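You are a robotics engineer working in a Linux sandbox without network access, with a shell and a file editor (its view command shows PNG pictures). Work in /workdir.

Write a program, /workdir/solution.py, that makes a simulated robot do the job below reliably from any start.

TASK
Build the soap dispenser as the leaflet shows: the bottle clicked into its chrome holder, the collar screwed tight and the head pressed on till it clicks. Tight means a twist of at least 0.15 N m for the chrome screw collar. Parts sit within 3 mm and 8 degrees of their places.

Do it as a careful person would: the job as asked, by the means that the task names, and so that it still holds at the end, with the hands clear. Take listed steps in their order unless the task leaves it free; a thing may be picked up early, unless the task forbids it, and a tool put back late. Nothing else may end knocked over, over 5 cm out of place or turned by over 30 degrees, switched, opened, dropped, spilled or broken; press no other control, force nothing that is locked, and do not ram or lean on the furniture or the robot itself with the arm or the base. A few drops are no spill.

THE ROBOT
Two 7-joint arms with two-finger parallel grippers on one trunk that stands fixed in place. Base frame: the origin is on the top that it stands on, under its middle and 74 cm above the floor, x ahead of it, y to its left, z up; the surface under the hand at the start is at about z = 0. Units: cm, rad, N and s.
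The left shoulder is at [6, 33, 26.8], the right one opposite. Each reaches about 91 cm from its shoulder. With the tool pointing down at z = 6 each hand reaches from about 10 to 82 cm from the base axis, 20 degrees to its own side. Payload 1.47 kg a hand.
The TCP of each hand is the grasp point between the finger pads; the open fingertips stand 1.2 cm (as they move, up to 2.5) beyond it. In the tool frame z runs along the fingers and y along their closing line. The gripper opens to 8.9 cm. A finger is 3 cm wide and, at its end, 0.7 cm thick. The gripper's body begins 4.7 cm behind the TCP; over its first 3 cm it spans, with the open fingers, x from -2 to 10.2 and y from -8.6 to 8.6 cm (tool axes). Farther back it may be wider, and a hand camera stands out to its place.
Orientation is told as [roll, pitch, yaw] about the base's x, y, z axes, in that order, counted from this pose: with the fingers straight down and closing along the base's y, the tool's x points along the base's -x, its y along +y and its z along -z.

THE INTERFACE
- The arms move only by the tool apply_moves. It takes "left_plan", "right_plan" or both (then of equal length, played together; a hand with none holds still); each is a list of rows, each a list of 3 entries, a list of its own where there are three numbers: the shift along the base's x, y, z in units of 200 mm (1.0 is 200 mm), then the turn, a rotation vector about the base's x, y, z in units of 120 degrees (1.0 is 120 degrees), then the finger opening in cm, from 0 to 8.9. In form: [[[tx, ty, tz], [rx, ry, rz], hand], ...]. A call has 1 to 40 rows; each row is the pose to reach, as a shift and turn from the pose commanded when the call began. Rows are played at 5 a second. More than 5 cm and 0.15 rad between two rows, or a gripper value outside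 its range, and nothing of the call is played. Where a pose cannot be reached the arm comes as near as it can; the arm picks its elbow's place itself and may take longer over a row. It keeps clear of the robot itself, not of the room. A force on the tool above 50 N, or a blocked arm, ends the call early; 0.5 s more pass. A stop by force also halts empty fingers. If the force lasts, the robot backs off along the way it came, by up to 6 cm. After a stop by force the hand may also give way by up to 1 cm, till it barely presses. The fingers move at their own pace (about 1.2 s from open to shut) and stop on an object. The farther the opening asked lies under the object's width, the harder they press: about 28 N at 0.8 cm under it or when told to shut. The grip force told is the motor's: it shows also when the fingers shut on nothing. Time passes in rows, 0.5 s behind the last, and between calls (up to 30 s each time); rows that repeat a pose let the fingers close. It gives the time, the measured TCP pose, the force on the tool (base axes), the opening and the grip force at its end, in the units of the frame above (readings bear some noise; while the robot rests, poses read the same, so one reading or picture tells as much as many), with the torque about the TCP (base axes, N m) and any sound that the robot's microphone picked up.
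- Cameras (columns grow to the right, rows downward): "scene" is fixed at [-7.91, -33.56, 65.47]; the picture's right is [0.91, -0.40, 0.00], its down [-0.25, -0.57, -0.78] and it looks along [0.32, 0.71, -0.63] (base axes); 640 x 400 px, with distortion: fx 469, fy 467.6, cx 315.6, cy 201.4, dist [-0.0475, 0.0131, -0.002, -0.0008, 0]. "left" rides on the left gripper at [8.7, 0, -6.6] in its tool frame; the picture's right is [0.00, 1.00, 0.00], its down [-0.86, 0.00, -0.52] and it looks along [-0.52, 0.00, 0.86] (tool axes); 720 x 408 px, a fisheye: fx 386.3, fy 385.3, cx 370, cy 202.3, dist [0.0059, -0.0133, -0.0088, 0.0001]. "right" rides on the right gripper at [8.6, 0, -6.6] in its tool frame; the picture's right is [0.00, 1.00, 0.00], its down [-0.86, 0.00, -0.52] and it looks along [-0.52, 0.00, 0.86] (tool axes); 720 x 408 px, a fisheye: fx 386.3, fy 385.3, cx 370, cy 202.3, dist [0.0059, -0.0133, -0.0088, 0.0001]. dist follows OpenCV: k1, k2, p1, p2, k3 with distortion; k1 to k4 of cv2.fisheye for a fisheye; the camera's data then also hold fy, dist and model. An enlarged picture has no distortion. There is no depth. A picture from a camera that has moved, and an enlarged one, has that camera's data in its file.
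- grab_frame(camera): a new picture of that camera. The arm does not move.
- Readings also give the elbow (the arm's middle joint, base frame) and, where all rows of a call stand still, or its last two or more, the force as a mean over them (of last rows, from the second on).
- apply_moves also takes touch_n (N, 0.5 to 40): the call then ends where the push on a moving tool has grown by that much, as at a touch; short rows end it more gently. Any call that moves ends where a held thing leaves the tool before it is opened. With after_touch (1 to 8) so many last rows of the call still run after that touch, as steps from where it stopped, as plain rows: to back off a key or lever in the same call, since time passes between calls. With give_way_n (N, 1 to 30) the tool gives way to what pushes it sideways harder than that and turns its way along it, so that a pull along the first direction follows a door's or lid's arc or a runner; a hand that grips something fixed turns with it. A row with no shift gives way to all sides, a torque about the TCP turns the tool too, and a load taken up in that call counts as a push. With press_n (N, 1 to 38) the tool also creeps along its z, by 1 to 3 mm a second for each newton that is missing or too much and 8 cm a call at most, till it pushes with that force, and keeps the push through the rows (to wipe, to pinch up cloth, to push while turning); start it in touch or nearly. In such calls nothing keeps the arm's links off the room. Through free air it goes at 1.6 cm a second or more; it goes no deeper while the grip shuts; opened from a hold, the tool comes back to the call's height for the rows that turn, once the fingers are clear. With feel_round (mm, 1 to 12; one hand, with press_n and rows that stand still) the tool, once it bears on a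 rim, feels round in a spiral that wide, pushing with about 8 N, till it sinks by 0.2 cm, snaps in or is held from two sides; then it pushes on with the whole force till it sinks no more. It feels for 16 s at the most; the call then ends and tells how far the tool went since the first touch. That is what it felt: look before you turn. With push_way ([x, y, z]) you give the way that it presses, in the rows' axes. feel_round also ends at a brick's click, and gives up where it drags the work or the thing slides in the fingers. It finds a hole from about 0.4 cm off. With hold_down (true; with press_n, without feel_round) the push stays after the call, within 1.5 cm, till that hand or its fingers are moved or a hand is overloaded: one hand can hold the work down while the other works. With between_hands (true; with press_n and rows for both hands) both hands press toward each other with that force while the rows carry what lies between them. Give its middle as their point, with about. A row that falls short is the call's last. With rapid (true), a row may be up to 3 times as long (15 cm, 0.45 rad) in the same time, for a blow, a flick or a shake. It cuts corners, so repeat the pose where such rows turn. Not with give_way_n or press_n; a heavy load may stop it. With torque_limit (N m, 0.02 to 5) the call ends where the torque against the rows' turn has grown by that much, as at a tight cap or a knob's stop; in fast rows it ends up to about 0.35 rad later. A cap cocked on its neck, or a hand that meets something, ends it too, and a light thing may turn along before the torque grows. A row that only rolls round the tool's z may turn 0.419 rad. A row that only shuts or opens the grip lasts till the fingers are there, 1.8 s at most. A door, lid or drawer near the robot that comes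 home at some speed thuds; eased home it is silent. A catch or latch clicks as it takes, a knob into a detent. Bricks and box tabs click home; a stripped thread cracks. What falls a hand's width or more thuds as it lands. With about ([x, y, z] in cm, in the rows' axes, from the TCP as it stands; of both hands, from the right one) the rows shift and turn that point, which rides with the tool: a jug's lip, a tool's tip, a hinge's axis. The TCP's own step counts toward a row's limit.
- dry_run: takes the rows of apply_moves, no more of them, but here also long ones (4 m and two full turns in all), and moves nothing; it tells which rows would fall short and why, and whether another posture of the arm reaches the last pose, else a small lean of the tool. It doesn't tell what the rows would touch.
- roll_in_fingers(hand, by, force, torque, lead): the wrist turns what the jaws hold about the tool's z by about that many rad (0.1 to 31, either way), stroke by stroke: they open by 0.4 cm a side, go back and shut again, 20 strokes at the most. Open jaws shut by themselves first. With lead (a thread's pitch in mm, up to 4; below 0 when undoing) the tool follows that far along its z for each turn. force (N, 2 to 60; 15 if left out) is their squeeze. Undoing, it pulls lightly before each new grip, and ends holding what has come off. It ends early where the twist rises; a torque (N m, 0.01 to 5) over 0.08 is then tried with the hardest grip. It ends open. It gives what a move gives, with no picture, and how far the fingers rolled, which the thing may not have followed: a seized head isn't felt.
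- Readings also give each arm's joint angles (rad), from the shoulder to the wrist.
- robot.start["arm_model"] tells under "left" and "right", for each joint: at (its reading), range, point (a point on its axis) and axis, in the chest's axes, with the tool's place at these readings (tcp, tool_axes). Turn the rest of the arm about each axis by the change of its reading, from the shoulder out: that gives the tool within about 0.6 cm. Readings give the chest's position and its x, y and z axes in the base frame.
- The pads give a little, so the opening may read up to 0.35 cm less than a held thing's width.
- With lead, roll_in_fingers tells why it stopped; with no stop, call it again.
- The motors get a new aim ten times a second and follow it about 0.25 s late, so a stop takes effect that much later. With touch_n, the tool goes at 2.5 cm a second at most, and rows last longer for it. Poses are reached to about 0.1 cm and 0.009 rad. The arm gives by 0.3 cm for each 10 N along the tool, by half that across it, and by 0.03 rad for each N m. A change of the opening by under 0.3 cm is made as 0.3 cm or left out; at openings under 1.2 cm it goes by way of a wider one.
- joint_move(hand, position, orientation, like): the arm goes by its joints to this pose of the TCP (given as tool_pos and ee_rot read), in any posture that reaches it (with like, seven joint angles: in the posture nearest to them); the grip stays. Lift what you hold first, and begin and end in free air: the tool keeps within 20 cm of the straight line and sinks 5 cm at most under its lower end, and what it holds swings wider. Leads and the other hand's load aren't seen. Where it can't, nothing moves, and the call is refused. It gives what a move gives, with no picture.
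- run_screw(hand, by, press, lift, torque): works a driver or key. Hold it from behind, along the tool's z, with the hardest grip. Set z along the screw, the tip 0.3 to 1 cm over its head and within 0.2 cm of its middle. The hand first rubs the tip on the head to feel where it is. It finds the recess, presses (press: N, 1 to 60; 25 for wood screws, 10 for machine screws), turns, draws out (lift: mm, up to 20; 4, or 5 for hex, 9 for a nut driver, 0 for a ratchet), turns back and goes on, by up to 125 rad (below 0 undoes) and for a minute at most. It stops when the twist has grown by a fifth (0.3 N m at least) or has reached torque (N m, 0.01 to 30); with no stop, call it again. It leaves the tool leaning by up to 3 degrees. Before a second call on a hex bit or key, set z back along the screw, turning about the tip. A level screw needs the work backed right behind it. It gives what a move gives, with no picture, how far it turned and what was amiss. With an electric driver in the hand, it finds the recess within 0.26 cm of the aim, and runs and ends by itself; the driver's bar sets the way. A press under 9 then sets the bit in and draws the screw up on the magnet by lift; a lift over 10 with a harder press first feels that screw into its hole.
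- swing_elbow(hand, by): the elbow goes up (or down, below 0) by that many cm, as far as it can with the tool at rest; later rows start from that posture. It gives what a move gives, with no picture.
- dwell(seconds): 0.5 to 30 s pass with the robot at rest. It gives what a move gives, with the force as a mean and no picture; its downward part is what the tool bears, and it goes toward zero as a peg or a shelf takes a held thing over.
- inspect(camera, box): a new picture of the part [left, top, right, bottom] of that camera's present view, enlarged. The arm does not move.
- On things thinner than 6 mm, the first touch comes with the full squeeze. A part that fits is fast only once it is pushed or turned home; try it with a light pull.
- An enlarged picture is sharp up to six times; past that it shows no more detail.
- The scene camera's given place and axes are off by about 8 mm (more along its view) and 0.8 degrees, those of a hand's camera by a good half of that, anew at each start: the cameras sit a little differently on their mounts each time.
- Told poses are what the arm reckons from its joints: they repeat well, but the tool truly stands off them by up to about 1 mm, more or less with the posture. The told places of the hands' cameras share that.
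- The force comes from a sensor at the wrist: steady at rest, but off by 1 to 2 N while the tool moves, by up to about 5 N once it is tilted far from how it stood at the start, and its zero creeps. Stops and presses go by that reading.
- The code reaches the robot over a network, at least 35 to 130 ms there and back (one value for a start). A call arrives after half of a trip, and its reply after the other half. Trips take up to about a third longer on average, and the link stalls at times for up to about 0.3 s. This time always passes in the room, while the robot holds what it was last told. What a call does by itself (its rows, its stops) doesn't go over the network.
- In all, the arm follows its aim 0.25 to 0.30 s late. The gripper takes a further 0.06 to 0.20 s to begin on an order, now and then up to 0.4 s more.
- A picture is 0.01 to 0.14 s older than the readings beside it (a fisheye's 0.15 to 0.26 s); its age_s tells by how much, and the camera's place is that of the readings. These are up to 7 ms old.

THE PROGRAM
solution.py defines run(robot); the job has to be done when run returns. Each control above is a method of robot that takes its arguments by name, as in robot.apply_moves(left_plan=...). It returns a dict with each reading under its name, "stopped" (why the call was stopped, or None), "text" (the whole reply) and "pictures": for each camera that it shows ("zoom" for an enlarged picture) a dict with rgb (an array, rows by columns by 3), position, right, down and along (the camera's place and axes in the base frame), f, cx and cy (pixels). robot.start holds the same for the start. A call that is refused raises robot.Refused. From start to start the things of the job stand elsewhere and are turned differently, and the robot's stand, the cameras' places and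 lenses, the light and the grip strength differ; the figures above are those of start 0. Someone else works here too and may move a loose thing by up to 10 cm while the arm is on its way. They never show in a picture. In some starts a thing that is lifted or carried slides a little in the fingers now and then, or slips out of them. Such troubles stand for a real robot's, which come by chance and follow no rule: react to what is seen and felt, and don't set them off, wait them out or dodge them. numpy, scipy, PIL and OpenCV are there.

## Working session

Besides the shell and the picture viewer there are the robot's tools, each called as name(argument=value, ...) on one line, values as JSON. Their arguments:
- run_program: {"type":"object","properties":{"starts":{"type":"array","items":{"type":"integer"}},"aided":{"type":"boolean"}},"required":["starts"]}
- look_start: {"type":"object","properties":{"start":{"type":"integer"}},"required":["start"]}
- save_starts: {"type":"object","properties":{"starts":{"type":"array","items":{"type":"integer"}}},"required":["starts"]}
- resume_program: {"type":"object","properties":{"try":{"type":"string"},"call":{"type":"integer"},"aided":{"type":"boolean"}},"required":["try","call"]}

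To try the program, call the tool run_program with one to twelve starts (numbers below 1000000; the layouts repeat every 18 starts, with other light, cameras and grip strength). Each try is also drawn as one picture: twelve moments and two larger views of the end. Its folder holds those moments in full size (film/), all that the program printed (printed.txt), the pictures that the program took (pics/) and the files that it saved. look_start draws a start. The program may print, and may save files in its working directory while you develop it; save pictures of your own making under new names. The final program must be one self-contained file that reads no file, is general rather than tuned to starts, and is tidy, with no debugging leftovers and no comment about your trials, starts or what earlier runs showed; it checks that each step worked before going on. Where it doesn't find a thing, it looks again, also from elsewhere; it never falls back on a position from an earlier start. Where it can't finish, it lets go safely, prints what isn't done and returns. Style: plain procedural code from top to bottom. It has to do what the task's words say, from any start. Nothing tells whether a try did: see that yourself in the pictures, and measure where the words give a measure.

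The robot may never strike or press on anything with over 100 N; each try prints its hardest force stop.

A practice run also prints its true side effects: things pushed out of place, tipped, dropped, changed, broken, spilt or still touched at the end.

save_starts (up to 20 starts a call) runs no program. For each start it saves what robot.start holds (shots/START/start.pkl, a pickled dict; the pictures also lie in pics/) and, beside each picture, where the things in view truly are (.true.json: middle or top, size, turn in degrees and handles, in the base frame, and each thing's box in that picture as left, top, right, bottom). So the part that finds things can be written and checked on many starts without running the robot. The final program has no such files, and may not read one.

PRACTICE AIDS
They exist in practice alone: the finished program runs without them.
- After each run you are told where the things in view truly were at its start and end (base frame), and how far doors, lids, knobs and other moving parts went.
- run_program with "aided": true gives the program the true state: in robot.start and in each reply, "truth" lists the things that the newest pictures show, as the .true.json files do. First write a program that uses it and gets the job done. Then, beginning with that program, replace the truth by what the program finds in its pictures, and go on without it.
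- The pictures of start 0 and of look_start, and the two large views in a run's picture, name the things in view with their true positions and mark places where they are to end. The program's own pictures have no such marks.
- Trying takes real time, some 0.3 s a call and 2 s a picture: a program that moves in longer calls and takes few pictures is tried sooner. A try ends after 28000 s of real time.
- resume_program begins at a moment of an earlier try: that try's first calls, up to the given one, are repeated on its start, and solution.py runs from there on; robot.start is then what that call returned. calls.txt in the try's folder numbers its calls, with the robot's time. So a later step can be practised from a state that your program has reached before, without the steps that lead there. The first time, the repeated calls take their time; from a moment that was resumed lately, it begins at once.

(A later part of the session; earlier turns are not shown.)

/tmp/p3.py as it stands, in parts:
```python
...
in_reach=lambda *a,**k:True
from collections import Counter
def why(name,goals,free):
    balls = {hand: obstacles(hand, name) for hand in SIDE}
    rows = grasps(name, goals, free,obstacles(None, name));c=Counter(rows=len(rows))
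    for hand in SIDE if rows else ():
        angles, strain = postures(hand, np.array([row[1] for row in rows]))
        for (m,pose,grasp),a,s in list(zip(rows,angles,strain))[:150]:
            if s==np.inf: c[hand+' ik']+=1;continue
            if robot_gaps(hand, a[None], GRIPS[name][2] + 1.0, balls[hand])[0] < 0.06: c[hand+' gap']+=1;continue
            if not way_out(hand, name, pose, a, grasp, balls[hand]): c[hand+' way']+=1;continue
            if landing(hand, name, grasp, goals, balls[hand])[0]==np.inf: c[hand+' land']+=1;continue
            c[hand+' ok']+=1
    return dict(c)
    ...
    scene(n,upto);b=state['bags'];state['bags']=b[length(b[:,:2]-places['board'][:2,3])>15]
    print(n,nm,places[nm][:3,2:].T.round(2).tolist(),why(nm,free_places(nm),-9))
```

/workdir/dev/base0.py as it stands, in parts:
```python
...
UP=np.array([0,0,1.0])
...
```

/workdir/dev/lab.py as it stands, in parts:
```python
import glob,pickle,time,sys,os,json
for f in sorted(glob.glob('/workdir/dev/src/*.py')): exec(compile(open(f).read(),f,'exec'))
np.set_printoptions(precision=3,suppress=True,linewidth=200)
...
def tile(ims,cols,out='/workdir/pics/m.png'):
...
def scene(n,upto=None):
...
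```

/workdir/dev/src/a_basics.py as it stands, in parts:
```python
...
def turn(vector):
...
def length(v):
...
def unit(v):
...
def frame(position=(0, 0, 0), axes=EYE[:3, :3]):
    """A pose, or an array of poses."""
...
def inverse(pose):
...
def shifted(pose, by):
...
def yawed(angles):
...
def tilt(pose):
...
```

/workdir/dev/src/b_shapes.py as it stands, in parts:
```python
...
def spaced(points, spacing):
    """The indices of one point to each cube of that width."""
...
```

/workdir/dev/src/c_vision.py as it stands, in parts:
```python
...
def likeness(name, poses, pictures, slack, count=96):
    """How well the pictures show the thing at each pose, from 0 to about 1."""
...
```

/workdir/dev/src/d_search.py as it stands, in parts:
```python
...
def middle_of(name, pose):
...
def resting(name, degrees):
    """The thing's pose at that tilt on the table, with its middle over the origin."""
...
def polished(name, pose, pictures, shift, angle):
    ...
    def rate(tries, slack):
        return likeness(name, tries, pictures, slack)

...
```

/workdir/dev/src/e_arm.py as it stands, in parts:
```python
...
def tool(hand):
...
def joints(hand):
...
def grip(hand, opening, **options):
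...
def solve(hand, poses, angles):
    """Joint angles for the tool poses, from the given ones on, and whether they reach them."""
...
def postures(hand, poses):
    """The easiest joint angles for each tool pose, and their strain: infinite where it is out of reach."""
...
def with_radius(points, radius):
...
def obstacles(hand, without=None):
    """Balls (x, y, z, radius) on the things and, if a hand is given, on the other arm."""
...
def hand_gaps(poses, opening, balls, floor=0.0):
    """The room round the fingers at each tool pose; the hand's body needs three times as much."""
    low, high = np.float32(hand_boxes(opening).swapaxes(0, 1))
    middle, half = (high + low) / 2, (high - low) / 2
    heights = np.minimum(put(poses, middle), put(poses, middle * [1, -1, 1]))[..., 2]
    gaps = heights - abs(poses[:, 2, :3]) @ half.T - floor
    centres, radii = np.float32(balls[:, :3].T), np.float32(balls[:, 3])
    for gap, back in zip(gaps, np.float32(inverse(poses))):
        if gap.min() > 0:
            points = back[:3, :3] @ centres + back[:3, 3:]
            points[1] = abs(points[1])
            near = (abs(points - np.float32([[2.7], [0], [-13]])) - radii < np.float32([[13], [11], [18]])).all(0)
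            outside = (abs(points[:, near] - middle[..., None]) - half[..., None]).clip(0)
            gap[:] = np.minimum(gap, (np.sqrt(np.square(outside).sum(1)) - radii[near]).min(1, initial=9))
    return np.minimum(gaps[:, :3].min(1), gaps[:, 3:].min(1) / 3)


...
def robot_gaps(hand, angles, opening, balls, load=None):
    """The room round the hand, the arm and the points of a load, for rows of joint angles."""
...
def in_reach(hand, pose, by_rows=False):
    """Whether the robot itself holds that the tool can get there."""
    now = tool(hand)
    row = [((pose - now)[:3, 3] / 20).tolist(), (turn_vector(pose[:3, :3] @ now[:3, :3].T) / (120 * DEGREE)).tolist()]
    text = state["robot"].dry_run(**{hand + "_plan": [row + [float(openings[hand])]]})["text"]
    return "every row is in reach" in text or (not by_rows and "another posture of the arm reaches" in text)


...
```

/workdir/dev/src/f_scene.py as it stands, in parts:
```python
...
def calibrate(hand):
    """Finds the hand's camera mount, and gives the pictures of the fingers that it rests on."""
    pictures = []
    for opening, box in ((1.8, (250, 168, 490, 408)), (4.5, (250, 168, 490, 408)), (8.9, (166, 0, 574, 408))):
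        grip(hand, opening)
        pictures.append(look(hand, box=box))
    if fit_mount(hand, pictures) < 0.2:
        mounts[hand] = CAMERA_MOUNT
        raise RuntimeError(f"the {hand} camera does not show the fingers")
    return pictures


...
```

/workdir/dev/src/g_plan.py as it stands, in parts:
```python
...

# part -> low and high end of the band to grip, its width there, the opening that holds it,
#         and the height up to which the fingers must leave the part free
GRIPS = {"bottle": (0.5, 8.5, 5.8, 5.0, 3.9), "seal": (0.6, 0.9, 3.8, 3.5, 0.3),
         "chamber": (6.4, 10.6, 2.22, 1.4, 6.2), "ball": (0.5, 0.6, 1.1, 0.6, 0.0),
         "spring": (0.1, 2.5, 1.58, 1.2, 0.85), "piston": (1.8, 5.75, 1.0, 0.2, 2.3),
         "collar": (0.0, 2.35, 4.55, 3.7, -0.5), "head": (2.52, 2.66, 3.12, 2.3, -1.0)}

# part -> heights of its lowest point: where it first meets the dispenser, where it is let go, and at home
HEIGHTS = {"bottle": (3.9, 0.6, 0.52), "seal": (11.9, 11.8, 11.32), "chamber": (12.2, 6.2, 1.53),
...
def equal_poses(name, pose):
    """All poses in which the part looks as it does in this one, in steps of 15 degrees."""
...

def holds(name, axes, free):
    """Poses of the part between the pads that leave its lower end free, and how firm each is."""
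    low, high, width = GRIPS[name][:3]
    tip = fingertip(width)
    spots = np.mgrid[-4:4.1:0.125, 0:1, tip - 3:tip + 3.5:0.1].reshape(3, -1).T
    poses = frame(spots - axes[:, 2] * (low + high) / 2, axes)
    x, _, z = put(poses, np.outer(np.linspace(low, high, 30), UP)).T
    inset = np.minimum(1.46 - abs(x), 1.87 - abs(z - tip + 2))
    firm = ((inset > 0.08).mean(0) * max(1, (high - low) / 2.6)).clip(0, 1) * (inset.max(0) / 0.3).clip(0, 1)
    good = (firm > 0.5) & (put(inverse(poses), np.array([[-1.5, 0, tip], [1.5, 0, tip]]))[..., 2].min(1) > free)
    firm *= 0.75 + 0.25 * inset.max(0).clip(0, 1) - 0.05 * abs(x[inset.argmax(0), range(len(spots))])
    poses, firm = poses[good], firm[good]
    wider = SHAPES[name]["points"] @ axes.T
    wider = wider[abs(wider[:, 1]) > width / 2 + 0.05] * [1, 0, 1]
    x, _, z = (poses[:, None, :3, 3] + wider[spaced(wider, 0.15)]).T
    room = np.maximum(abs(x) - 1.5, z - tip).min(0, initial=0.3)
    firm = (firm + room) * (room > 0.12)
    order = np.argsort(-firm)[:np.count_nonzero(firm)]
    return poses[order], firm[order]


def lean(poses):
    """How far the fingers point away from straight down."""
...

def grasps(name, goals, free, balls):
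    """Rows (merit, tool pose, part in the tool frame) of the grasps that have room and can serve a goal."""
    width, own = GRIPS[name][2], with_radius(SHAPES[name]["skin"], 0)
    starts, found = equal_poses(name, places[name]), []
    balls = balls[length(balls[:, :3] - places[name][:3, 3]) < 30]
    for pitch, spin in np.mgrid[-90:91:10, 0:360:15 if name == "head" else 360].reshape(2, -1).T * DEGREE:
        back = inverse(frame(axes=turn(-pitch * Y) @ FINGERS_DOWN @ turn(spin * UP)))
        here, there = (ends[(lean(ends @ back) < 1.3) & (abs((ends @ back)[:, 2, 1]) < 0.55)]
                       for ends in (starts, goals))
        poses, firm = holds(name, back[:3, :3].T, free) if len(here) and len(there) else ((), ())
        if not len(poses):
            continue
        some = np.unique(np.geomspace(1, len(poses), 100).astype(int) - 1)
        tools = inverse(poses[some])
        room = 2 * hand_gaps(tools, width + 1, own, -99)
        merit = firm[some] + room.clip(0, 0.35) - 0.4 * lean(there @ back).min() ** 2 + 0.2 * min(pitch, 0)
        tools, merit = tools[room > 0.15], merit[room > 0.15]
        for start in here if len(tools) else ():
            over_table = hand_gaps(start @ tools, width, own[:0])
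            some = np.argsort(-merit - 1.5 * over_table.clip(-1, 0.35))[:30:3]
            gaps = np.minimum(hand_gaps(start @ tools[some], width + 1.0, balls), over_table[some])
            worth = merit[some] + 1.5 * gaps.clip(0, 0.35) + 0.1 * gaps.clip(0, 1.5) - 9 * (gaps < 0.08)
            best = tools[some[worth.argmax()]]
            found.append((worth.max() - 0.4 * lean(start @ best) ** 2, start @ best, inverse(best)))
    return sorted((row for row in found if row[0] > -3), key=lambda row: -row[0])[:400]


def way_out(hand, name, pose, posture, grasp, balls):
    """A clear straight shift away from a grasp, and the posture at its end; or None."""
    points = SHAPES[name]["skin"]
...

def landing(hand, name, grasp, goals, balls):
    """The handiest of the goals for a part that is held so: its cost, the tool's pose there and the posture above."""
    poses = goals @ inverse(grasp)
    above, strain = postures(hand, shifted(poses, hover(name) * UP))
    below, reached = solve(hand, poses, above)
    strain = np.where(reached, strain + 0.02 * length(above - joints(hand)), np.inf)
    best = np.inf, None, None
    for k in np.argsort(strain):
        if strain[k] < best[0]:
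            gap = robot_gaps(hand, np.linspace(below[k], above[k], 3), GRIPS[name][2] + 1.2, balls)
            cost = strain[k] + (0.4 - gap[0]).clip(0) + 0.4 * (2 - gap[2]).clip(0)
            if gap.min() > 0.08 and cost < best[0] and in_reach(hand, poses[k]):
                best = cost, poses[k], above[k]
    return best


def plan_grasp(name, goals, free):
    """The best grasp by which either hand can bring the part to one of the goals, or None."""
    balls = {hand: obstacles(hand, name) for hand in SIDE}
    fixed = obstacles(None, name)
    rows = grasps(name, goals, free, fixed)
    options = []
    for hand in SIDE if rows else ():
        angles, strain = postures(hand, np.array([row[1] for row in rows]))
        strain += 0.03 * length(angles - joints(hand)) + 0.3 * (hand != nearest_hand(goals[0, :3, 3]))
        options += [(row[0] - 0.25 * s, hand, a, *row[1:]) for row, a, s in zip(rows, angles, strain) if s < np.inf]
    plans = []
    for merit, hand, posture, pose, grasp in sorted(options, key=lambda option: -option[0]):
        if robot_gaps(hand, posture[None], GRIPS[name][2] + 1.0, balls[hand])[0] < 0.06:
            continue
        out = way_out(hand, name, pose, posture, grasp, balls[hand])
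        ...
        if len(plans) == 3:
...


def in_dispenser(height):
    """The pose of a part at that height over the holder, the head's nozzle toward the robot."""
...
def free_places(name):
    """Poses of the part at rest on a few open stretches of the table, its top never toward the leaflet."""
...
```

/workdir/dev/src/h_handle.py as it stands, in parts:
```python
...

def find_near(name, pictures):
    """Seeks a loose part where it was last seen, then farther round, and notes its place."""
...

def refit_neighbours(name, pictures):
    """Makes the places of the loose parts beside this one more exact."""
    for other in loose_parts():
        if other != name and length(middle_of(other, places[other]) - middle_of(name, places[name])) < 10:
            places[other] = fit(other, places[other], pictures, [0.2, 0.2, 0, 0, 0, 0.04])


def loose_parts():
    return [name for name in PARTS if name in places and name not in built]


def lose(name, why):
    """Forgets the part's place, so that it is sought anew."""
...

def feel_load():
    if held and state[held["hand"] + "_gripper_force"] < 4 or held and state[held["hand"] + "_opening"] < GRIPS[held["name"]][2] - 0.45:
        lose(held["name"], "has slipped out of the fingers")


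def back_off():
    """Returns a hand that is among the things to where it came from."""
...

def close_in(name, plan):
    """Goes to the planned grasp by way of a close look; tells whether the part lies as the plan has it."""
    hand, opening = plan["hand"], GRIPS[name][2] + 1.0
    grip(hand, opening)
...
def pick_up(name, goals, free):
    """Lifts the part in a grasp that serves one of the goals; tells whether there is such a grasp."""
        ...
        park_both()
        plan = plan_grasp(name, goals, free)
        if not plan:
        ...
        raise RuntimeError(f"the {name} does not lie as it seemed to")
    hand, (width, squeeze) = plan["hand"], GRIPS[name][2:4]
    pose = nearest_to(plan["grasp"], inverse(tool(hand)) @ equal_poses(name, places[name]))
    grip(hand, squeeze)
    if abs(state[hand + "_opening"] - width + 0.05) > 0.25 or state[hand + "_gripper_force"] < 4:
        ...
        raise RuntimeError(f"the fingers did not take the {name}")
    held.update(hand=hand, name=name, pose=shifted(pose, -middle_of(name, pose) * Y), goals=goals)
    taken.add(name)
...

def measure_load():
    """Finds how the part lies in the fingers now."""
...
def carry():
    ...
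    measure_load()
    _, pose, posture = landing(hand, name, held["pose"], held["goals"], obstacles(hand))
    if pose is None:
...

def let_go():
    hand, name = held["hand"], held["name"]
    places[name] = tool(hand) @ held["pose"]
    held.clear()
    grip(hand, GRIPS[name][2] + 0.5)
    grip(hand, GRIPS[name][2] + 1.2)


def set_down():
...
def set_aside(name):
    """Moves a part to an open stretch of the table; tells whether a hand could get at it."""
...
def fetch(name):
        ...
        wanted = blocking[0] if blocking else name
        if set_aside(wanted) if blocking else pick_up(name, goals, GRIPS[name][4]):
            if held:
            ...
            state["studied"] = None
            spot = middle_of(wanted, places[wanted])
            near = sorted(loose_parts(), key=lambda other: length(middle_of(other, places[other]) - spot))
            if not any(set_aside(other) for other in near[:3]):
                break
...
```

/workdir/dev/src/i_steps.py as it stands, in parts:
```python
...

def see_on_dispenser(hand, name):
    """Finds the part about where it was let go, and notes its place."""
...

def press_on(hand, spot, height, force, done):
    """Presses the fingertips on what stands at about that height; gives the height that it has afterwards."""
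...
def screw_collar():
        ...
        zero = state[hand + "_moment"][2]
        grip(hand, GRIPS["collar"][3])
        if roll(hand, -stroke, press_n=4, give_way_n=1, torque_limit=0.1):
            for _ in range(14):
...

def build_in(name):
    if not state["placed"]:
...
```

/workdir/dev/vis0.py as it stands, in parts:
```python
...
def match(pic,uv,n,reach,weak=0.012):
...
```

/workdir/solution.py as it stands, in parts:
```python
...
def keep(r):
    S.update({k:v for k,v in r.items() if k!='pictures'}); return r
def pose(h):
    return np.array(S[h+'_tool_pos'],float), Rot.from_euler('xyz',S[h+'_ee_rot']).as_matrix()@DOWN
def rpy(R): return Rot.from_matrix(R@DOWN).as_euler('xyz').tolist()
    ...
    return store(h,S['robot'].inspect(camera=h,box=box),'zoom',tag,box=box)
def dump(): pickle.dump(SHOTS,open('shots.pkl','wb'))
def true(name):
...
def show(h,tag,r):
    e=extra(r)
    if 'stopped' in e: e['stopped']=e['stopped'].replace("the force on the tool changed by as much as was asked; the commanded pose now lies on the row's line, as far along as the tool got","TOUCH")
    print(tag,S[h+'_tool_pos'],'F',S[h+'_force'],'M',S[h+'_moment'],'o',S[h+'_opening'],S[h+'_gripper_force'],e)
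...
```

View /workdir/pics/m.png

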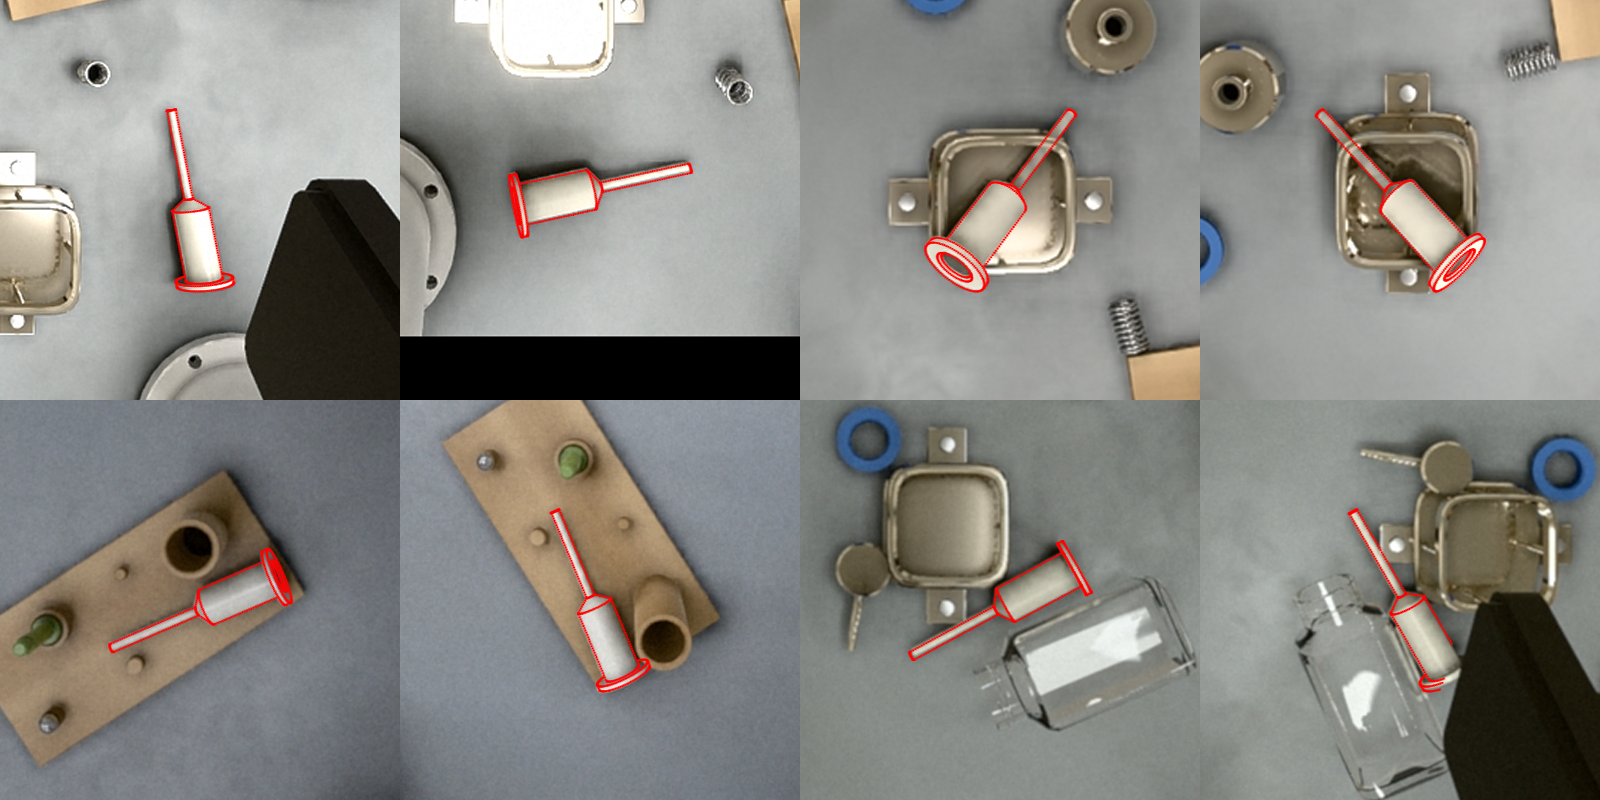

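```bash
cd /workdir/dev/src && cat > /workdir/dev/ed.py <<'EOF'
import glob
def sub(a,b):
    hits=[f for f in sorted(glob.glob('/workdir/dev/src/*.py')) if a in open(f).read()]
    assert len(hits)==1 and open(hits[0]).read().count(a)==1,(hits,a)
    s=open(hits[0]).read();open(hits[0],'w').write(s.replace(a,b))
def redef(code):
    import re
    name=re.match(r'\s*def (\w+)',code).group(1);rep(name,code)
def rep(name,code):
    import re
    for f in sorted(glob.glob('/workdir/dev/src/*.py')):
        s=open(f).read();m=re.search(r'^def '+name+r'\(.*?\n(?=\n\n\S|\n*\Z)',s,re.S|re.M)
        if m:
            code=code.strip('\n')
            open(f,'w').write(s[:m.start()]+(code+'\n'+s[m.end():] if code else s[m.end()+2:]));return
    raise KeyError(name)
EOF
python - <<'EOF'
exec(open('/workdir/dev/ed.py').read())
sub("good = (firm > 0.5) &","good = (firm > 0.3) &")
sub('''    order = np.argsort(-firm)[:np.count_nonzero(firm)]
    return poses[order], firm[order]''','''    order = np.argsort(-firm)[:np.count_nonzero(firm)]
    order = order[np.sort(spaced(poses[order, :3, 3] * [0.3, 0, 1], 0.009 * np.sqrt(len(order))))]
    return poses[order], firm[order]''')
redef('''
def grasps(name, goals, free, balls):
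    """Rows (merit, tool pose, part in the tool frame) of the grasps that have room and can serve a goal."""
    width, own = GRIPS[name][2], with_radius(SHAPES[name]["skin"], 0)
    starts, found = equal_poses(name, places[name]), []
    balls = balls[length(balls[:, :3] - places[name][:3, 3]) < 30]
    for pitch, spin in np.mgrid[-130:131:10, 0:360:15 if name == "head" else 360].reshape(2, -1).T * DEGREE:
        axes = turn(-pitch * Y) @ FINGERS_DOWN @ turn(spin * UP)
        back = frame(axes=axes.T)
        here, there = (ends[(lean(ends @ back) < 1.3) & (abs((ends @ back)[:, 2, 1]) < 0.55)]
                       for ends in (starts, goals))
        poses, firm = holds(name, axes, free) if len(here) and len(there) else ((), ())
        if not len(poses):
            continue
        room = 2 * hand_gaps(inverse(poses), width + 1, own, -99)
        merit = firm + room.clip(0, 0.35) - 0.4 * lean(there @ back).min() ** 2 + 0.2 * min(pitch, 0)
        tools, merit = inverse(poses[room > 0.15]), merit[room > 0.15]
        for start in here:
            over_table = hand_gaps(start @ tools, width, own[:0])
            hope, best = merit + worth_of(over_table), (-3, 0)
            for k in np.argsort(-hope):
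                if hope[k] > best[0] + 0.03:
                    gap = hand_gaps(start @ tools[k:k + 1], width + 1, balls)[0]
                    best = max(best, (min(hope[k], merit[k] + worth_of(gap)), k))
            if best[0] > -3:
                pose = start @ tools[best[1]]
                found.append((best[0] - 0.4 * lean(pose) ** 2, pose, inverse(tools[best[1]])))
    return sorted(found, key=lambda row: -row[0])[:400]
''')
sub('''def grasps(name''','''def worth_of(gap):
    return 1.5 * np.clip(gap, 0, 0.35) + 0.1 * np.clip(gap, 0, 1.5) - 9 * (gap < 0.1)


def grasps(name''')
sub("        if gap.min() > 0:\n","        if gap.min() > 0 and len(balls):\n")
EOF
cd /workdir; time python /tmp/p3.py > /tmp/o1 &
cat > /tmp/p4.py <<'EOF'
__name__='x';exec(open('/tmp/p3.py').read())
for nm in PARTS[1:]:
    for d in RESTS[nm]:
        scene(13,nm);spot=middle_of(nm,free_places(nm)[0])*[1,1,0]
        places[nm]=shifted(yawed(-2.0)@resting(nm,d),spot);t=time.time()
        p=plan_grasp(nm,equal_poses(nm,in_dispenser(HEIGHTS[nm][1])),GRIPS[nm][4])
        print(nm,d,spot,p and (p['hand'],round(p['merit'],2),np.degrees(np.arctan2(p['grasp'][0,2],-p['grasp'][2,2])).round()),round(time.time()-t),flush=True)
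EOF
OMP_NUM_THREADS=1 python /tmp/p4.py; wait; cat /tmp/o1
```

```text
seal 0 [40.    -1.096  0.   ] ('right', np.float64(2.02), np.float64(0.0)) 1
seal 180 [40.    -1.096  0.   ] None 0
chamber 83 [ 20.    -57.184   0.   ] ('right', np.float64(1.44), np.float64(70.0)) 0
chamber 66 [ 20.    -57.184   0.   ] ('right', np.float64(1.71), np.float64(60.0)) 1
chamber 180 [ 20.    -57.184   0.   ] None 0
ball 0 [ 20.    -57.096   0.   ] ('right', np.float64(1.57), np.float64(0.0)) 1
spring 0 [26.     2.904  0.   ] ('right', np.float64(1.73), np.float64(0.0)) 2
spring 90 [26.     2.904  0.   ] None 0
piston 94 [ 20.    -57.093   0.   ] None 0
collar 0 [38.    10.904  0.   ] ('right', np.float64(1.86), np.float64(0.0)) 1
collar 90 [38.    10.904  0.   ] ('right', np.float64(1.54), np.float64(50.0)) 1
collar 150 [38.    10.904  0.   ] None 0
head 0 [ 20.   -55.46   0.  ] ('right', np.float64(2.23), np.float64(0.0)) 6
head 180 [ 20.   -55.46   0.  ] None 0
head 75 [ 20.   -55.46   0.  ] ('right', np.float64(1.34), np.float64(50.0)) 1
head -75 [ 20.   -55.46   0.  ] ('right', np.float64(1.45), np.float64(40.0)) 1
0 chamber [[-0.15, 0.98, 0.12], [9.93, 12.35, 0.38]] {'rows': 10, 'left ik': 8, 'left ok': 2, 'right gap': 10}
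1 chamber [[-0.68, 0.59, 0.44], [34.62, 17.21, 0.21]] {'rows': 6, 'left way': 2, 'left ik': 3, 'left gap': 1, 'right way': 4, 'right gap': 2}
1 spring [[-0.97, -0.26, -0.0], [25.01, 14.83, 0.78]] {'rows': 2, 'left land': 2, 'right land': 2}
14 chamber [[0.41, -0.91, 0.12], [22.91, -16.53, 1.05]] {'rows': 0}
16 chamber [[-0.86, -0.49, 0.12], [27.06, 13.7, 0.93]] {'rows': 4, 'left gap': 2, 'left way': 2, 'right gap': 3, 'right ok': 1}
16 chamber [[-0.86, -0.49, 0.12], [27.06, 13.7, 0.93]] {'rows': 0}
real	0m16.478s
user	0m14.578s
sys	0m1.685s
```

```bash
cd /workdir/dev/src && python - <<'EOF'
exec(open('/workdir/dev/ed.py').read())
s=open('g_plan.py').read()
old=s[s.index("# part -> low and high end of the band"):s.index("# part -> heights of its lowest")]
sub(old,'''# part -> the bands by which it may be gripped, the best first: low end, high end and width
BANDS = {"bottle": [(0.5, 8.5, 5.8)], "seal": [(0.6, 0.9, 3.8)], "chamber": [(6.4, 10.6, 2.22), (2.5, 5.6, 0.53)],
         "ball": [(0.5, 0.6, 1.1)], "spring": [(0.1, 2.5, 1.58)], "piston": [(1.8, 5.75, 1.0)],
         "collar": [(0.0, 2.35, 4.55)], "head": [(2.52, 2.66, 3.12)]}

# part -> how far under its width the fingers are told to close
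SQUEEZE = {"bottle": 0.8, "seal": 0.3, "chamber": 0.8, "ball": 0.5, "spring": 0.4, "piston": 0.8,
           "collar": 0.85, "head": 0.8}

# part -> the height up to which the fingers must leave it free, so that it can go in
FREE_END = {"bottle": 3.9, "seal": 0.3, "chamber": 6.2, "ball": 0.0, "spring": 0.85, "piston": 2.3,
            "collar": -0.5, "head": -1.0}

''')
sub('def holds(name, axes, free):','def holds(name, band, axes, free):')
sub('low, high, width = GRIPS[name][:3]','low, high, width = band')
sub('def grasps(name, goals, free, balls):','def grasps(name, band, goals, free, balls):')
sub('width, own = GRIPS[name][2], with','width, own = band[2], with')
sub('(lean(ends @ back) < 1.3)','(lean(ends @ back) < 1.6)')
redef('''
def way_out(hand, name, opening, pose, posture, grasp, balls):
    """A clear straight shift away from a grasp, and the posture at its end; or None."""
    back, axis = -pose[:3, 2], (pose @ grasp)[:3, 2]
    out = unit((pose[:3, 3] - [6, 33 * SIDE[hand], 0]) * [1, 1, 0])
    near = balls[length(balls[:, :3] - pose[:3, 3]) < 20]
    for way in unit(np.array([UP, UP + back, back, UP + 0.5 * out, UP + X, UP + axis, 0.5 * UP + axis,
                              0.2 * UP + axis, UP - axis])):
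        path = shifted(pose, np.outer([0, 0.5, 1, 1.5, 2, 3, 4, 5, 6, 7, 8], way))
        angles, reached = solve(hand, path, np.tile(posture, (len(path), 1)))
        if way[2] < 0.1 or not reached.all() or robot_gaps(hand, angles, opening, balls).min() < 0.06:
            continue
        gaps = np.array([(cdist(moved, near[:, :3]) - near[:, 3]).min(initial=9)
                         for moved in put(path @ grasp, SHAPES[name]["skin"])])
        if gaps[2:].min() > min(0.2, gaps[0] - 0.03 + 0.1 * (gaps[0] < 0.1)) and gaps[-1] > 0.6:
            return 8 * way, angles[-1]
    return None
''')
sub('def landing(hand, name, grasp, goals, balls):','def landing(hand, name, opening, grasp, goals, balls):')
sub('above[k], 3), GRIPS[name][2] + 1.2, balls)','above[k], 3), opening, balls)')
redef('''
def plan_grasp(name, band, goals, free):
    """The best grasp by which either hand can bring the part to one of the goals, or None."""
    balls, opening = {hand: obstacles(hand, name) for hand in SIDE}, band[2] + 1
    rows = grasps(name, band, goals, free, obstacles(None, name))
    options, plans = [], []
    for hand in SIDE if rows else ():
        angles, strain = postures(hand, np.array([row[1] for row in rows]))
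        strain += 0.03 * length(angles - joints(hand))
        options += [(row[0] - 0.25 * s, hand, a, *row[1:]) for row, a, s in zip(rows, angles, strain) if s < np.inf]
    for merit, hand, posture, pose, grasp in sorted(options, key=lambda option: -option[0]):
        if robot_gaps(hand, posture[None], opening, balls[hand])[0] < 0.06:
            continue
        out = way_out(hand, name, opening, pose, posture, grasp, balls[hand])
        if out and in_reach(hand, pose) and in_reach(hand, shifted(pose, out[0])):
            cost = landing(hand, name, opening, grasp, goals, balls[hand])[0]
            if cost < np.inf:
                plans.append(dict(merit=merit - 0.25 * cost, hand=hand, width=band[2], pose=pose, grasp=grasp,
                                  way=out[0], posture=out[1]))
        if len(plans) == 3:
            break
    return max(plans, key=lambda plan: plan["merit"], default=None)
''')
redef('''
def feel_load():
    """Notices when the held part is no longer in the fingers."""
    if held and (state[held["hand"] + "_gripper_force"] < 4 or state[held["hand"] + "_opening"] < held["width"] - 0.4):
        lose(held["name"], "has slipped out of the fingers")
''')
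sub('hand, opening = plan["hand"], GRIPS[name][2] + 1.0','hand, opening = plan["hand"], plan["width"] + 1')
sub('plan = plan_grasp(name, goals, free)','plan = next(filter(None, (plan_grasp(name, band, goals, free) for band in BANDS[name])), None)')
sub('hand, (width, squeeze) = plan["hand"], GRIPS[name][2:4]','hand, width = plan["hand"], plan["width"]')
sub('grip(hand, squeeze)','grip(hand, max(width - SQUEEZE[name], 0.2))')
sub('held.update(hand=hand, name=name, pose','held.update(hand=hand, name=name, width=width, pose')
sub('landing(hand, name, held["pose"], held["goals"]','landing(hand, name, held["width"] + 1, held["pose"], held["goals"]')
redef('''
def let_go():
    hand, width = held["hand"], held["width"]
    places[held["name"]] = tool(hand) @ held["pose"]
    held.clear()
    grip(hand, width + 0.5)
    grip(hand, width + 1)
''')
sub('pick_up(name, goals, GRIPS[name][4])','pick_up(name, goals, FREE_END[name])')
sub('grip(hand, GRIPS["collar"][3])','grip(hand, 3.7)')
EOF
cd /workdir; grep -n GRIPS dev/src/*.py
sed -i 's/def why(name,goals,free):/def why(name,goals,free,band):/; s/grasps(name, goals/grasps(name, band, goals/; s/GRIPS\[name\]\[2\] + 1.0/band[2]+1/; s/way_out(hand, name,/way_out(hand, name, band[2]+1,/; s/landing(hand, name,/landing(hand, name, band[2]+1,/; s/why(nm,free_places(nm),-9))/[why(nm,free_places(nm),-9,b) for b in BANDS[nm]])/' /tmp/p3.py
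sed -i 's/plan_grasp(nm,equal/plan_grasp(nm,BANDS[nm][0],equal/; s/GRIPS\[nm\]\[4\]/FREE_END[nm]/; s/round(p\[.merit.\],2)/float(round(p["merit"],2))/' /tmp/p4.py
export OMP_NUM_THREADS=1; python /tmp/p3.py > /tmp/o1 & python /tmp/p4.py; wait; cat /tmp/o1
```

```text
Traceback (most recent call last):
  File "/tmp/p3.py", line 19, in <module>
    print(n,nm,places[nm][:3,2:].T.round(2).tolist(),[why(nm,free_places(nm),-9,b) for b in BANDS[nm]])
                                                      ~~~^^^^^^^^^^^^^^^^^^^^^^^^^
  File "/tmp/p3.py", line 6, in why
    rows = grasps(name, band, goals, free,obstacles(None, name));c=Counter(rows=len(rows))
  File "/workdir/dev/src/g_plan.py", line 75, in grasps
    poses, firm = holds(name, axes, free) if len(here) and len(there) else ((), ())
                  ~~~~~^^^^^^^^^^^^^^^^^^
TypeError: holds() missing 1 required positional argument: 'free'
Traceback (most recent call last):
  File "/tmp/p4.py", line 6, in <module>
    p=plan_grasp(nm,BANDS[nm][0],equal_poses(nm,in_dispenser(HEIGHTS[nm][1])),FREE_END[nm])
  File "/workdir/dev/src/g_plan.py", line 136, in plan_grasp
    rows = grasps(name, band, goals, free, obstacles(None, name))
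  File "/workdir/dev/src/g_plan.py", line 75, in grasps
    poses, firm = holds(name, axes, free) if len(here) and len(there) else ((), ())
                  ~~~~~^^^^^^^^^^^^^^^^^^
TypeError: holds() missing 1 required positional argument: 'free'
```

```bash
cd /workdir; sed -i 's/holds(name, axes, free) if/holds(name, band, axes, free) if/' dev/src/g_plan.py
export OMP_NUM_THREADS=1; python /tmp/p3.py > /tmp/o1 & python /tmp/p4.py | sed 's/np.float64//g; s/\[.*\]//'; wait; cat /tmp/o1
```

```text
seal 0  ('right', 2.02, (0.0)) 1
seal 180  None 0
chamber 83  ('right', 1.44, (70.0)) 1
chamber 66  ('right', 1.71, (60.0)) 1
chamber 180  None 0
ball 0  ('right', 1.57, (0.0)) 1
spring 0  ('left', 1.72, (0.0)) 2
spring 90  ('left', 0.48, (90.0)) 1
piston 94  ('right', 0.39, (90.0)) 0
collar 0  ('left', 1.87, (0.0)) 1
collar 90  ('left', 1.61, (60.0)) 1
collar 150  ('left', 0.27, (-90.0)) 1
head 0  ('right', 2.23, (0.0)) 7
head 180  None 1
head 75  ('right', 1.34, (50.0)) 2
head -75  ('right', 1.45, (40.0)) 2
0 chamber [[-0.15, 0.98, 0.12], [9.93, 12.35, 0.38]] [{'rows': 10, 'left ik': 8, 'left ok': 2, 'right gap': 10}, {'rows': 6, 'left ik': 4, 'left ok': 2, 'right gap': 5, 'right ok': 1}]
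1 chamber [[-0.68, 0.59, 0.44], [34.62, 17.21, 0.21]] [{'rows': 6, 'left way': 2, 'left ik': 3, 'left gap': 1, 'right way': 4, 'right gap': 2}, {'rows': 0}]
1 spring [[-0.97, -0.26, -0.0], [25.01, 14.83, 0.78]] [{'rows': 6, 'left land': 6, 'right land': 6}]
14 chamber [[0.41, -0.91, 0.12], [22.91, -16.53, 1.05]] [{'rows': 0}, {'rows': 1, 'left ok': 1, 'right ok': 1}]
16 chamber [[-0.86, -0.49, 0.12], [27.06, 13.7, 0.93]] [{'rows': 4, 'left gap': 2, 'left way': 2, 'right gap': 3, 'right way': 1}, {'rows': 3, 'left gap': 2, 'left ok': 1, 'right ok': 3}]
16 chamber [[-0.86, -0.49, 0.12], [27.06, 13.7, 0.93]] [{'rows': 0}, {'rows': 4, 'left land': 1, 'left ok': 3, 'right land': 1, 'right ok': 3}]
```

```bash
cd /workdir; cat > /tmp/t.py <<'EOF'
__name__='x';exec(open('/tmp/p3.py').read())
scene(1);name='chamber';goals=free_places(name)
rows=grasps(name,BANDS[name][0],goals,-9,obstacles(None,name))
for hand in SIDE:
  balls=obstacles(hand,name)
  for m,pose,grasp in rows[:3]:
    a,s=postures(hand,pose[None]);print(hand,round(m,2),np.degrees(np.arctan2(grasp[0,2],-grasp[2,2])).round(),s,pose[:3,3])
    if s[0]==np.inf: continue
    axis=(pose@grasp)[:3,2];near=balls[length(balls[:,:3]-pose[:3,3])<20]
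    for way in unit(np.array([UP+axis,.5*UP+axis,.2*UP+axis,axis])):
        path = shifted(pose, np.outer([0, 0.5, 1, 1.5, 2, 3, 4, 5, 6, 7, 8], way))
        angles, reached = solve(hand, path, np.tile(a[0], (len(path), 1)))
        print('  ',reached.all(),robot_gaps(hand, angles, 3.22, balls).min().round(2),np.array([(cdist(moved, near[:, :3]) - near[:, 3]).min(initial=9) for moved in put(path @ grasp, SHAPES[name]["skin"])]).round(2))
    break
scene(1,'spring');print(why('spring',equal_poses('spring',in_dispenser(11.85)),.85,BANDS['spring'][0]))
EOF
python /tmp/t.py
```

```text
left 1.24 -60.0 [0.328] [29.658 20.97   4.955]
   True -0.03 [0.01 0.32 0.53 0.34 0.15 0.05 0.1  0.61 1.5  2.42 3.36]
   False -0.03 [0.01 0.21 0.36 0.51 0.43 0.14 0.25 0.78 1.5  2.33 3.21]
   False -0.03 [0.01 0.13 0.23 0.25 0.32 0.48 0.6  1.16 1.77 1.98 2.12]
   False -0.03 [0.01 0.09 0.12 0.07 0.   0.   0.13 0.67 0.84 0.86 0.85]
right 1.24 -60.0 [0.154] [29.658 20.97   4.955]
   True -0.03 [0.01 0.32 0.53 0.34 0.15 0.05 0.1  0.61 1.5  2.42 3.36]
   True -0.03 [0.01 0.21 0.36 0.51 0.43 0.14 0.25 0.78 1.5  2.33 3.21]
   True -0.03 [0.01 0.13 0.23 0.25 0.32 0.48 0.6  1.16 1.77 1.98 2.12]
   True -0.03 [0.01 0.09 0.12 0.07 0.   0.   0.13 0.67 0.84 0.86 0.85]
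{'rows': 1, 'left ok': 1, 'right ok': 1}
```

```bash
cd /workdir; ls runs/026_start15/pics | head; df -h /workdir | tail -1; python - <<'EOF'
exec(open('/workdir/dev/ed.py').read())
sub('def plan_grasp(name, band, goals, free):\n    """The best grasp by which either hand can bring the part to one of the goals, or None."""','def best_plan(name, width, rows, goals):\n    """The best of these grasps by which either hand can bring the part to one of the goals, or None."""')
sub('''for hand in SIDE}, band[2] + 1
    rows = grasps(name, band, goals, free, obstacles(None, name))
''','''for hand in SIDE}, width + 1
''')
sub('width=band[2], pose','width=width, pose')
sub('''def in_dispenser(''','''def plan_grasp(name, goals, free):
    """A plan to bring the part to one of the goals, or None. Firm grasps come first, then roomier ones."""
    for band in BANDS[name]:
        for margin in (0, 0.5):
            rows = grasps(name, band, goals, free, obstacles(None, name) + [0, 0, 0, margin])
            plan = best_plan(name, band[2], rows, goals)
            if plan:
                return plan
    return None


def in_dispenser(''')
sub('plan = next(filter(None, (plan_grasp(name, band, goals, free) for band in BANDS[name])), None)','plan = plan_grasp(name, goals, free)')
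sub('''            spot = middle_of(wanted, places[wanted])
            near = sorted(loose_parts(), key=lambda other: length(middle_of(other, places[other]) - spot))
            if not any(set_aside(other) for other in near[:3]):''','''            if not any(set_aside(other) for other in [wanted] + neighbours(wanted)):''')
redef('''
def refit_neighbours(name, pictures):
    for other in neighbours(name):
        places[other] = fit(other, places[other], pictures, [0.2, 0.2, 0, 0, 0, 0.04])


def neighbours(name):
    """The loose parts within 4 cm of this one, the nearest first."""
    points = {other: put(places[other], SHAPES[other]["skin"]) for other in loose_parts()}
    gaps = {other: cdist(points[other], points[name]).min() for other in points if other != name}
    return [other for other in sorted(gaps, key=gaps.get) if gaps[other] < 4]
''')
EOF
cat > dev/tail.py <<'EOF'


# ---- development logging
import pickle, sys, time, traceback
np.set_printoptions(precision=2, suppress=True, linewidth=250)
_log = open("log.txt", "w")
_d = dict(n=0, shots=[], truth={}, t0=time.time())
def say(*a):
    print(f"[{_d['n']}]", *a, file=_log, flush=True)
def _who():
    return [f.name for f in traceback.extract_stack() if f.filename.endswith("solution.py") and not f.name.startswith(("_", "<"))]
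def _centre(name, pose):
    p = SHAPES[name]["points"]
    return put(pose, ((p.max(0) + p.min(0)) / 2)[None])[0]
def _vs(name, pose):
    t = _d["truth"].get(name)
    s = f"{name} at {_centre(name, pose)} tilt {np.degrees(tilt(pose)):.1f}"
    return s + (f" | TRUE {t['centre']} tilt {t['tilt']} yaw {t['yaw']} (call {t['n']}) err {_centre(name, pose) - t['centre']}" if t else "")
class _Robot:
    def __init__(self, robot):
        self.r, self.start, self.Refused = robot, robot.start, robot.Refused
    def __getattr__(self, control):
        def _f(**k):
            _d["n"] += 1
            try:
                r = getattr(self.r, control)(**k)
            except self.Refused as e:
                say("  REFUSED", control, str(e)[:200]); raise
            if control == "dry_run":
                if "every row is in reach" not in r["text"]: say("  . dry", r["text"][:260].replace("\n", " "))
                return r
            for t in r.get("truth") or ():
                nm = t["name"].split()[-1]; old = _d["truth"].get(nm)
                if old and nm in PARTS + ("board",) and nm not in taken and length(np.subtract(old["centre"], t["centre"])) > 0.25:
                    say("MOVED", nm, old["centre"], "->", t["centre"], "since call", old["n"])
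                _d["truth"][nm] = dict(t, n=_d["n"])
            if control != "inspect":
                h = k.get("hand") or ("left" if "left_plan" in k else "right")
                opts = {a: b for a, b in k.items() if a in ("touch_n", "press_n", "torque_limit")}
                say("  .", "/".join(_who()[-4:-1]), h[0], r[h + "_tool_pos"], "F", r[h + "_force"], "Mz", r[h + "_moment"][2], "o", r[h + "_opening"],
                    r[h + "_gripper_force"], opts or "", (r["stopped"] or "")[:75].replace("the force on the tool changed by as much", "TOUCH"), "HEARD " + r["heard"] if r.get("heard") else "")
            return r
        return _f
def _wrap(name, after):
    f = globals()[name]
    def _g(*a, **k):
        t = time.process_time()
        r = f(*a, **k)
        s = after(r, *a)
        if s: say(name, s, f"({time.process_time() - t:.0f}s)")
        return r
    globals()[name] = _g
def _shot(p, hand, *a):
    _d["shots"].append(dict(n=_d["n"], who=_who(), png=cv2.imencode(".jpg", p["rgb"], [cv2.IMWRITE_JPEG_QUALITY, 98, cv2.IMWRITE_JPEG_SAMPLING_FACTOR, cv2.IMWRITE_JPEG_SAMPLING_FACTOR_444])[1], f=p["f"], cx=float(p["centre"][0] + .5), cy=float(p["centre"][1] + .5), hand=hand,
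                            tool=p["tool"], opening=p["opening"], places=dict(places), held=dict(held), mounts=dict(mounts), built=list(built), truth=dict(_d["truth"]),
                            taken=set(taken), openings=dict(openings), state={k: v for k, v in state.items() if k not in ("robot", "pictures", "lenses", "text")}))
_wrap("look", _shot)
_wrap("fit_mount", lambda r, h, p: f"{h} {r:.2f}")
_wrap("survey", lambda r: "".join("\n      " + _vs(n, places[n]) for n in places if n != "stand") + f"\n      bags {len(state['bags'])}")
_wrap("plan_grasp", lambda p, n, g, f: f"{n} goalz {g[0, 2, 3]:.1f} " + (f"{p['hand']} pitch {np.degrees(np.arctan2(p['grasp'][0, 2], -p['grasp'][2, 2])):.0f} width {p['width']} merit {p['merit']:.2f} at {p['pose'][:3, 3]} way {p['way']}" if p else "NONE"))
_wrap("find_near", lambda r, n, P: f"score {likeness(n, places[n][None], P, 0.08)[0]:.2f} " + _vs(n, places[n]))
_wrap("close_in", lambda r, n, p: f"{n} {r} last score {_d.get('last')}")
_wrap("likeness", lambda r, *a: _d.update(last=r[:2].round(2)))
_wrap("measure_load", lambda r: f"scores {_d.get('last')} in tool {middle_of(held['name'], held['pose'])} " + _vs(held["name"], tool(held["hand"]) @ held["pose"]))
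_wrap("aim", lambda r, h, n: f"score {_d.get('last')} spot {r} " + _vs(n, places[n]))
_wrap("see_on_dispenser", lambda r, h, n: f"score {_d.get('last')} " + _vs(n, places[n]))
_wrap("lower", lambda r, g: f"{held['name']} {r} bottom {(tool(held['hand']) @ held['pose'])[:3, 3]}")
_wrap("press_on", lambda r, *a: f"top {r:.2f} sounds {state['sounds']}")
_wrap("build_in", lambda r, n: f"===== {n} DONE t={state['t']} real={time.time() - _d['t0']:.0f} sounds {state['sounds']}")
_run, _print = run, print
def print(*a, **k):
    if "file" not in k: say("PRINT", *a)
    _print(*a, **k)
def run(robot):
    try:
        _run(_Robot(robot))
    except BaseException:
        say(traceback.format_exc()); raise
    finally:
        say("END cpu", round(time.process_time()), "real", round(time.time() - _d["t0"]))
        pickle.dump(_d["shots"], open("shots.pkl", "wb"))
EOF
cat > dev/build.sh <<'EOF'
cd /workdir; cat dev/src/*.py > solution.py; [ "$1" = final ] || cat dev/tail.py >> solution.py; python -c "import solution" && wc -l solution.py
EOF
cat > /tmp/t.py <<'EOF'
__name__='x';exec(open('/tmp/p3.py').read())
scene(1);print(plan_grasp('chamber',free_places('chamber'),-9))
EOF
python /tmp/t.py; bash dev/build.sh
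```

```text
351_zoom.json
351_zoom.png
354_zoom.json
354_zoom.png
360_zoom.json
360_zoom.png
361_zoom.json
361_zoom.png
363_zoom.json
363_zoom.png
/dev/vda        252G  3.0G   79G   4% /
None
1714 solution.py
```

run_program(starts=[13,8], aided=true)

```text
start 13: the program ran to its end; ended at 687 s after 440 calls; force stops 0; side effects: none; picture: runs/030_start13/film.png
truly, at the start (base frame, cm): blue neck seal middle [45.0, -19.1, 0.5], turned 166.0 degrees; white pump chamber middle [40.9, -53.8, 1.0], turned 88.0 degrees; steel valve ball middle [29.6, -32.0, 2.5], turned -90.0 degrees; steel pump spring middle [15.5, -16.1, 1.3], turned 60.0 degrees; green pump piston middle [34.2, -34.8, 4.2], turned -90.0 degrees; frosted square bottle middle [43.9, -32.4, 2.9], turned -80.0 degrees; chrome screw collar middle [37.5, 12.3, 1.7], turned 46.0 degrees; chrome pump head middle [20.0, -35.8, 1.4], turned -1.0 degrees; leaflet middle [63.2, -11.5, 13.3], turned -86.0 degrees; pump parts board middle [32.0, -39.0, 4.4], turned -90.0 degrees; wash bag middle [48.4, -71.8, 6.3], turned 6.0 degrees; wash bag middle [48.5, 34.1, 6.3], turned -6.0 degrees
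truly, at the end (base frame, cm): blue neck seal middle [30.0, -19.0, 11.8], turned 178.0 degrees; white pump chamber middle [30.1, -19.0, 7.0], turned -29.0 degrees; steel valve ball middle [29.6, -32.0, 2.5], turned -90.0 degrees; steel pump spring middle [15.5, -16.1, 1.3], turned 60.0 degrees; green pump piston middle [34.2, -34.8, 4.2], turned -90.0 degrees; frosted square bottle middle [30.0, -19.0, 6.2], turned 89.0 degrees; chrome screw collar middle [37.5, 12.3, 1.7], turned 46.0 degrees; chrome pump head middle [20.0, -35.8, 1.4], turned -1.0 degrees
Trying again: the ball is not where it was seen
Trying again: the ball is not in sight
Trying again: no hand can get at the ball
Trying again: the ball is not where it was seen
Trying again: the ball is not in sight
Trying again: the ball is not in sight
Trying again: the ball is not in sight
Trying again: the ball is not in sight
Trying again: the ball is not in sight
Trying again: the ball is not in sight
Trying again: the ball is not in sight
Trying again: the ball is not in sight
Not done: ball, spring, piston, collar, head

start 8: the program ran to its end; ended at 488 s after 345 calls; force stops 0; side effects: dp bottle is still touched; picture: runs/030_start8/film.png
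truly, at the start (base frame, cm): blue neck seal middle [44.1, 52.1, 0.5], turned 139.0 degrees; white pump chamber middle [19.7, 5.4, 1.0], turned -92.0 degrees; steel valve ball middle [38.6, 19.7, 2.5], turned -95.0 degrees; steel pump spring middle [13.4, 21.5, 1.3], turned 176.0 degrees; green pump piston middle [42.9, 16.6, 4.2], turned -95.0 degrees; frosted square bottle middle [33.7, 35.0, 2.9], turned 59.0 degrees; chrome screw collar middle [46.7, 33.1, 1.7], turned -178.0 degrees; chrome pump head middle [46.7, -10.3, 1.4], turned -4.0 degrees; pump parts board middle [40.4, 12.6, 4.4], turned -95.0 degrees; leaflet middle [63.6, 22.7, 13.3], turned -96.0 degrees; wash bag middle [48.5, 74.1, 6.3], turned -6.0 degrees; wash bag middle [48.4, -31.8, 6.3], turned 6.0 degrees
truly, at the end (base frame, cm): blue neck seal middle [44.1, 52.1, 0.5], turned 139.0 degrees; white pump chamber middle [19.7, 5.4, 1.0], turned -92.0 degrees; steel valve ball middle [38.6, 19.7, 2.5], turned -95.0 degrees; steel pump spring middle [13.4, 21.5, 1.3], turned 176.0 degrees; green pump piston middle [42.9, 16.6, 4.2], turned -95.0 degrees; frosted square bottle middle [29.9, 20.3, 13.8], turned -90.0 degrees; chrome screw collar middle [46.7, 33.1, 1.7], turned -178.0 degrees; chrome pump head middle [46.7, -10.3, 1.4], turned -4.0 degrees; pump parts board middle [40.4, 12.6, 4.4], turned -95.0 degrees; leaflet middle [63.6, 22.7, 13.3], turned -96.0 degrees
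Trying again: the bottle does not go in
Trying again: the bottle cannot be brought to its place as it is held
Trying again: the bottle cannot be brought to its place as it is held
Trying again: the bottle cannot be brought to its place as it is held
Trying again: the bottle cannot be brought to its place as it is held
Trying again: the bottle cannot be brought to its place as it is held
Trying again: the bottle cannot be brought to its place as it is held
Trying again: the bottle cannot be brought to its place as it is held
Trying again: the bottle cannot be brought to its place as it is held
Trying again: the bottle cannot be brought to its place as it is held
Trying again: the bottle cannot be brought to its place as it is held
Trying again: the bottle cannot be brought to its place as it is held
Not done: bottle, seal, chamber, ball, spring, piston, collar, head
```

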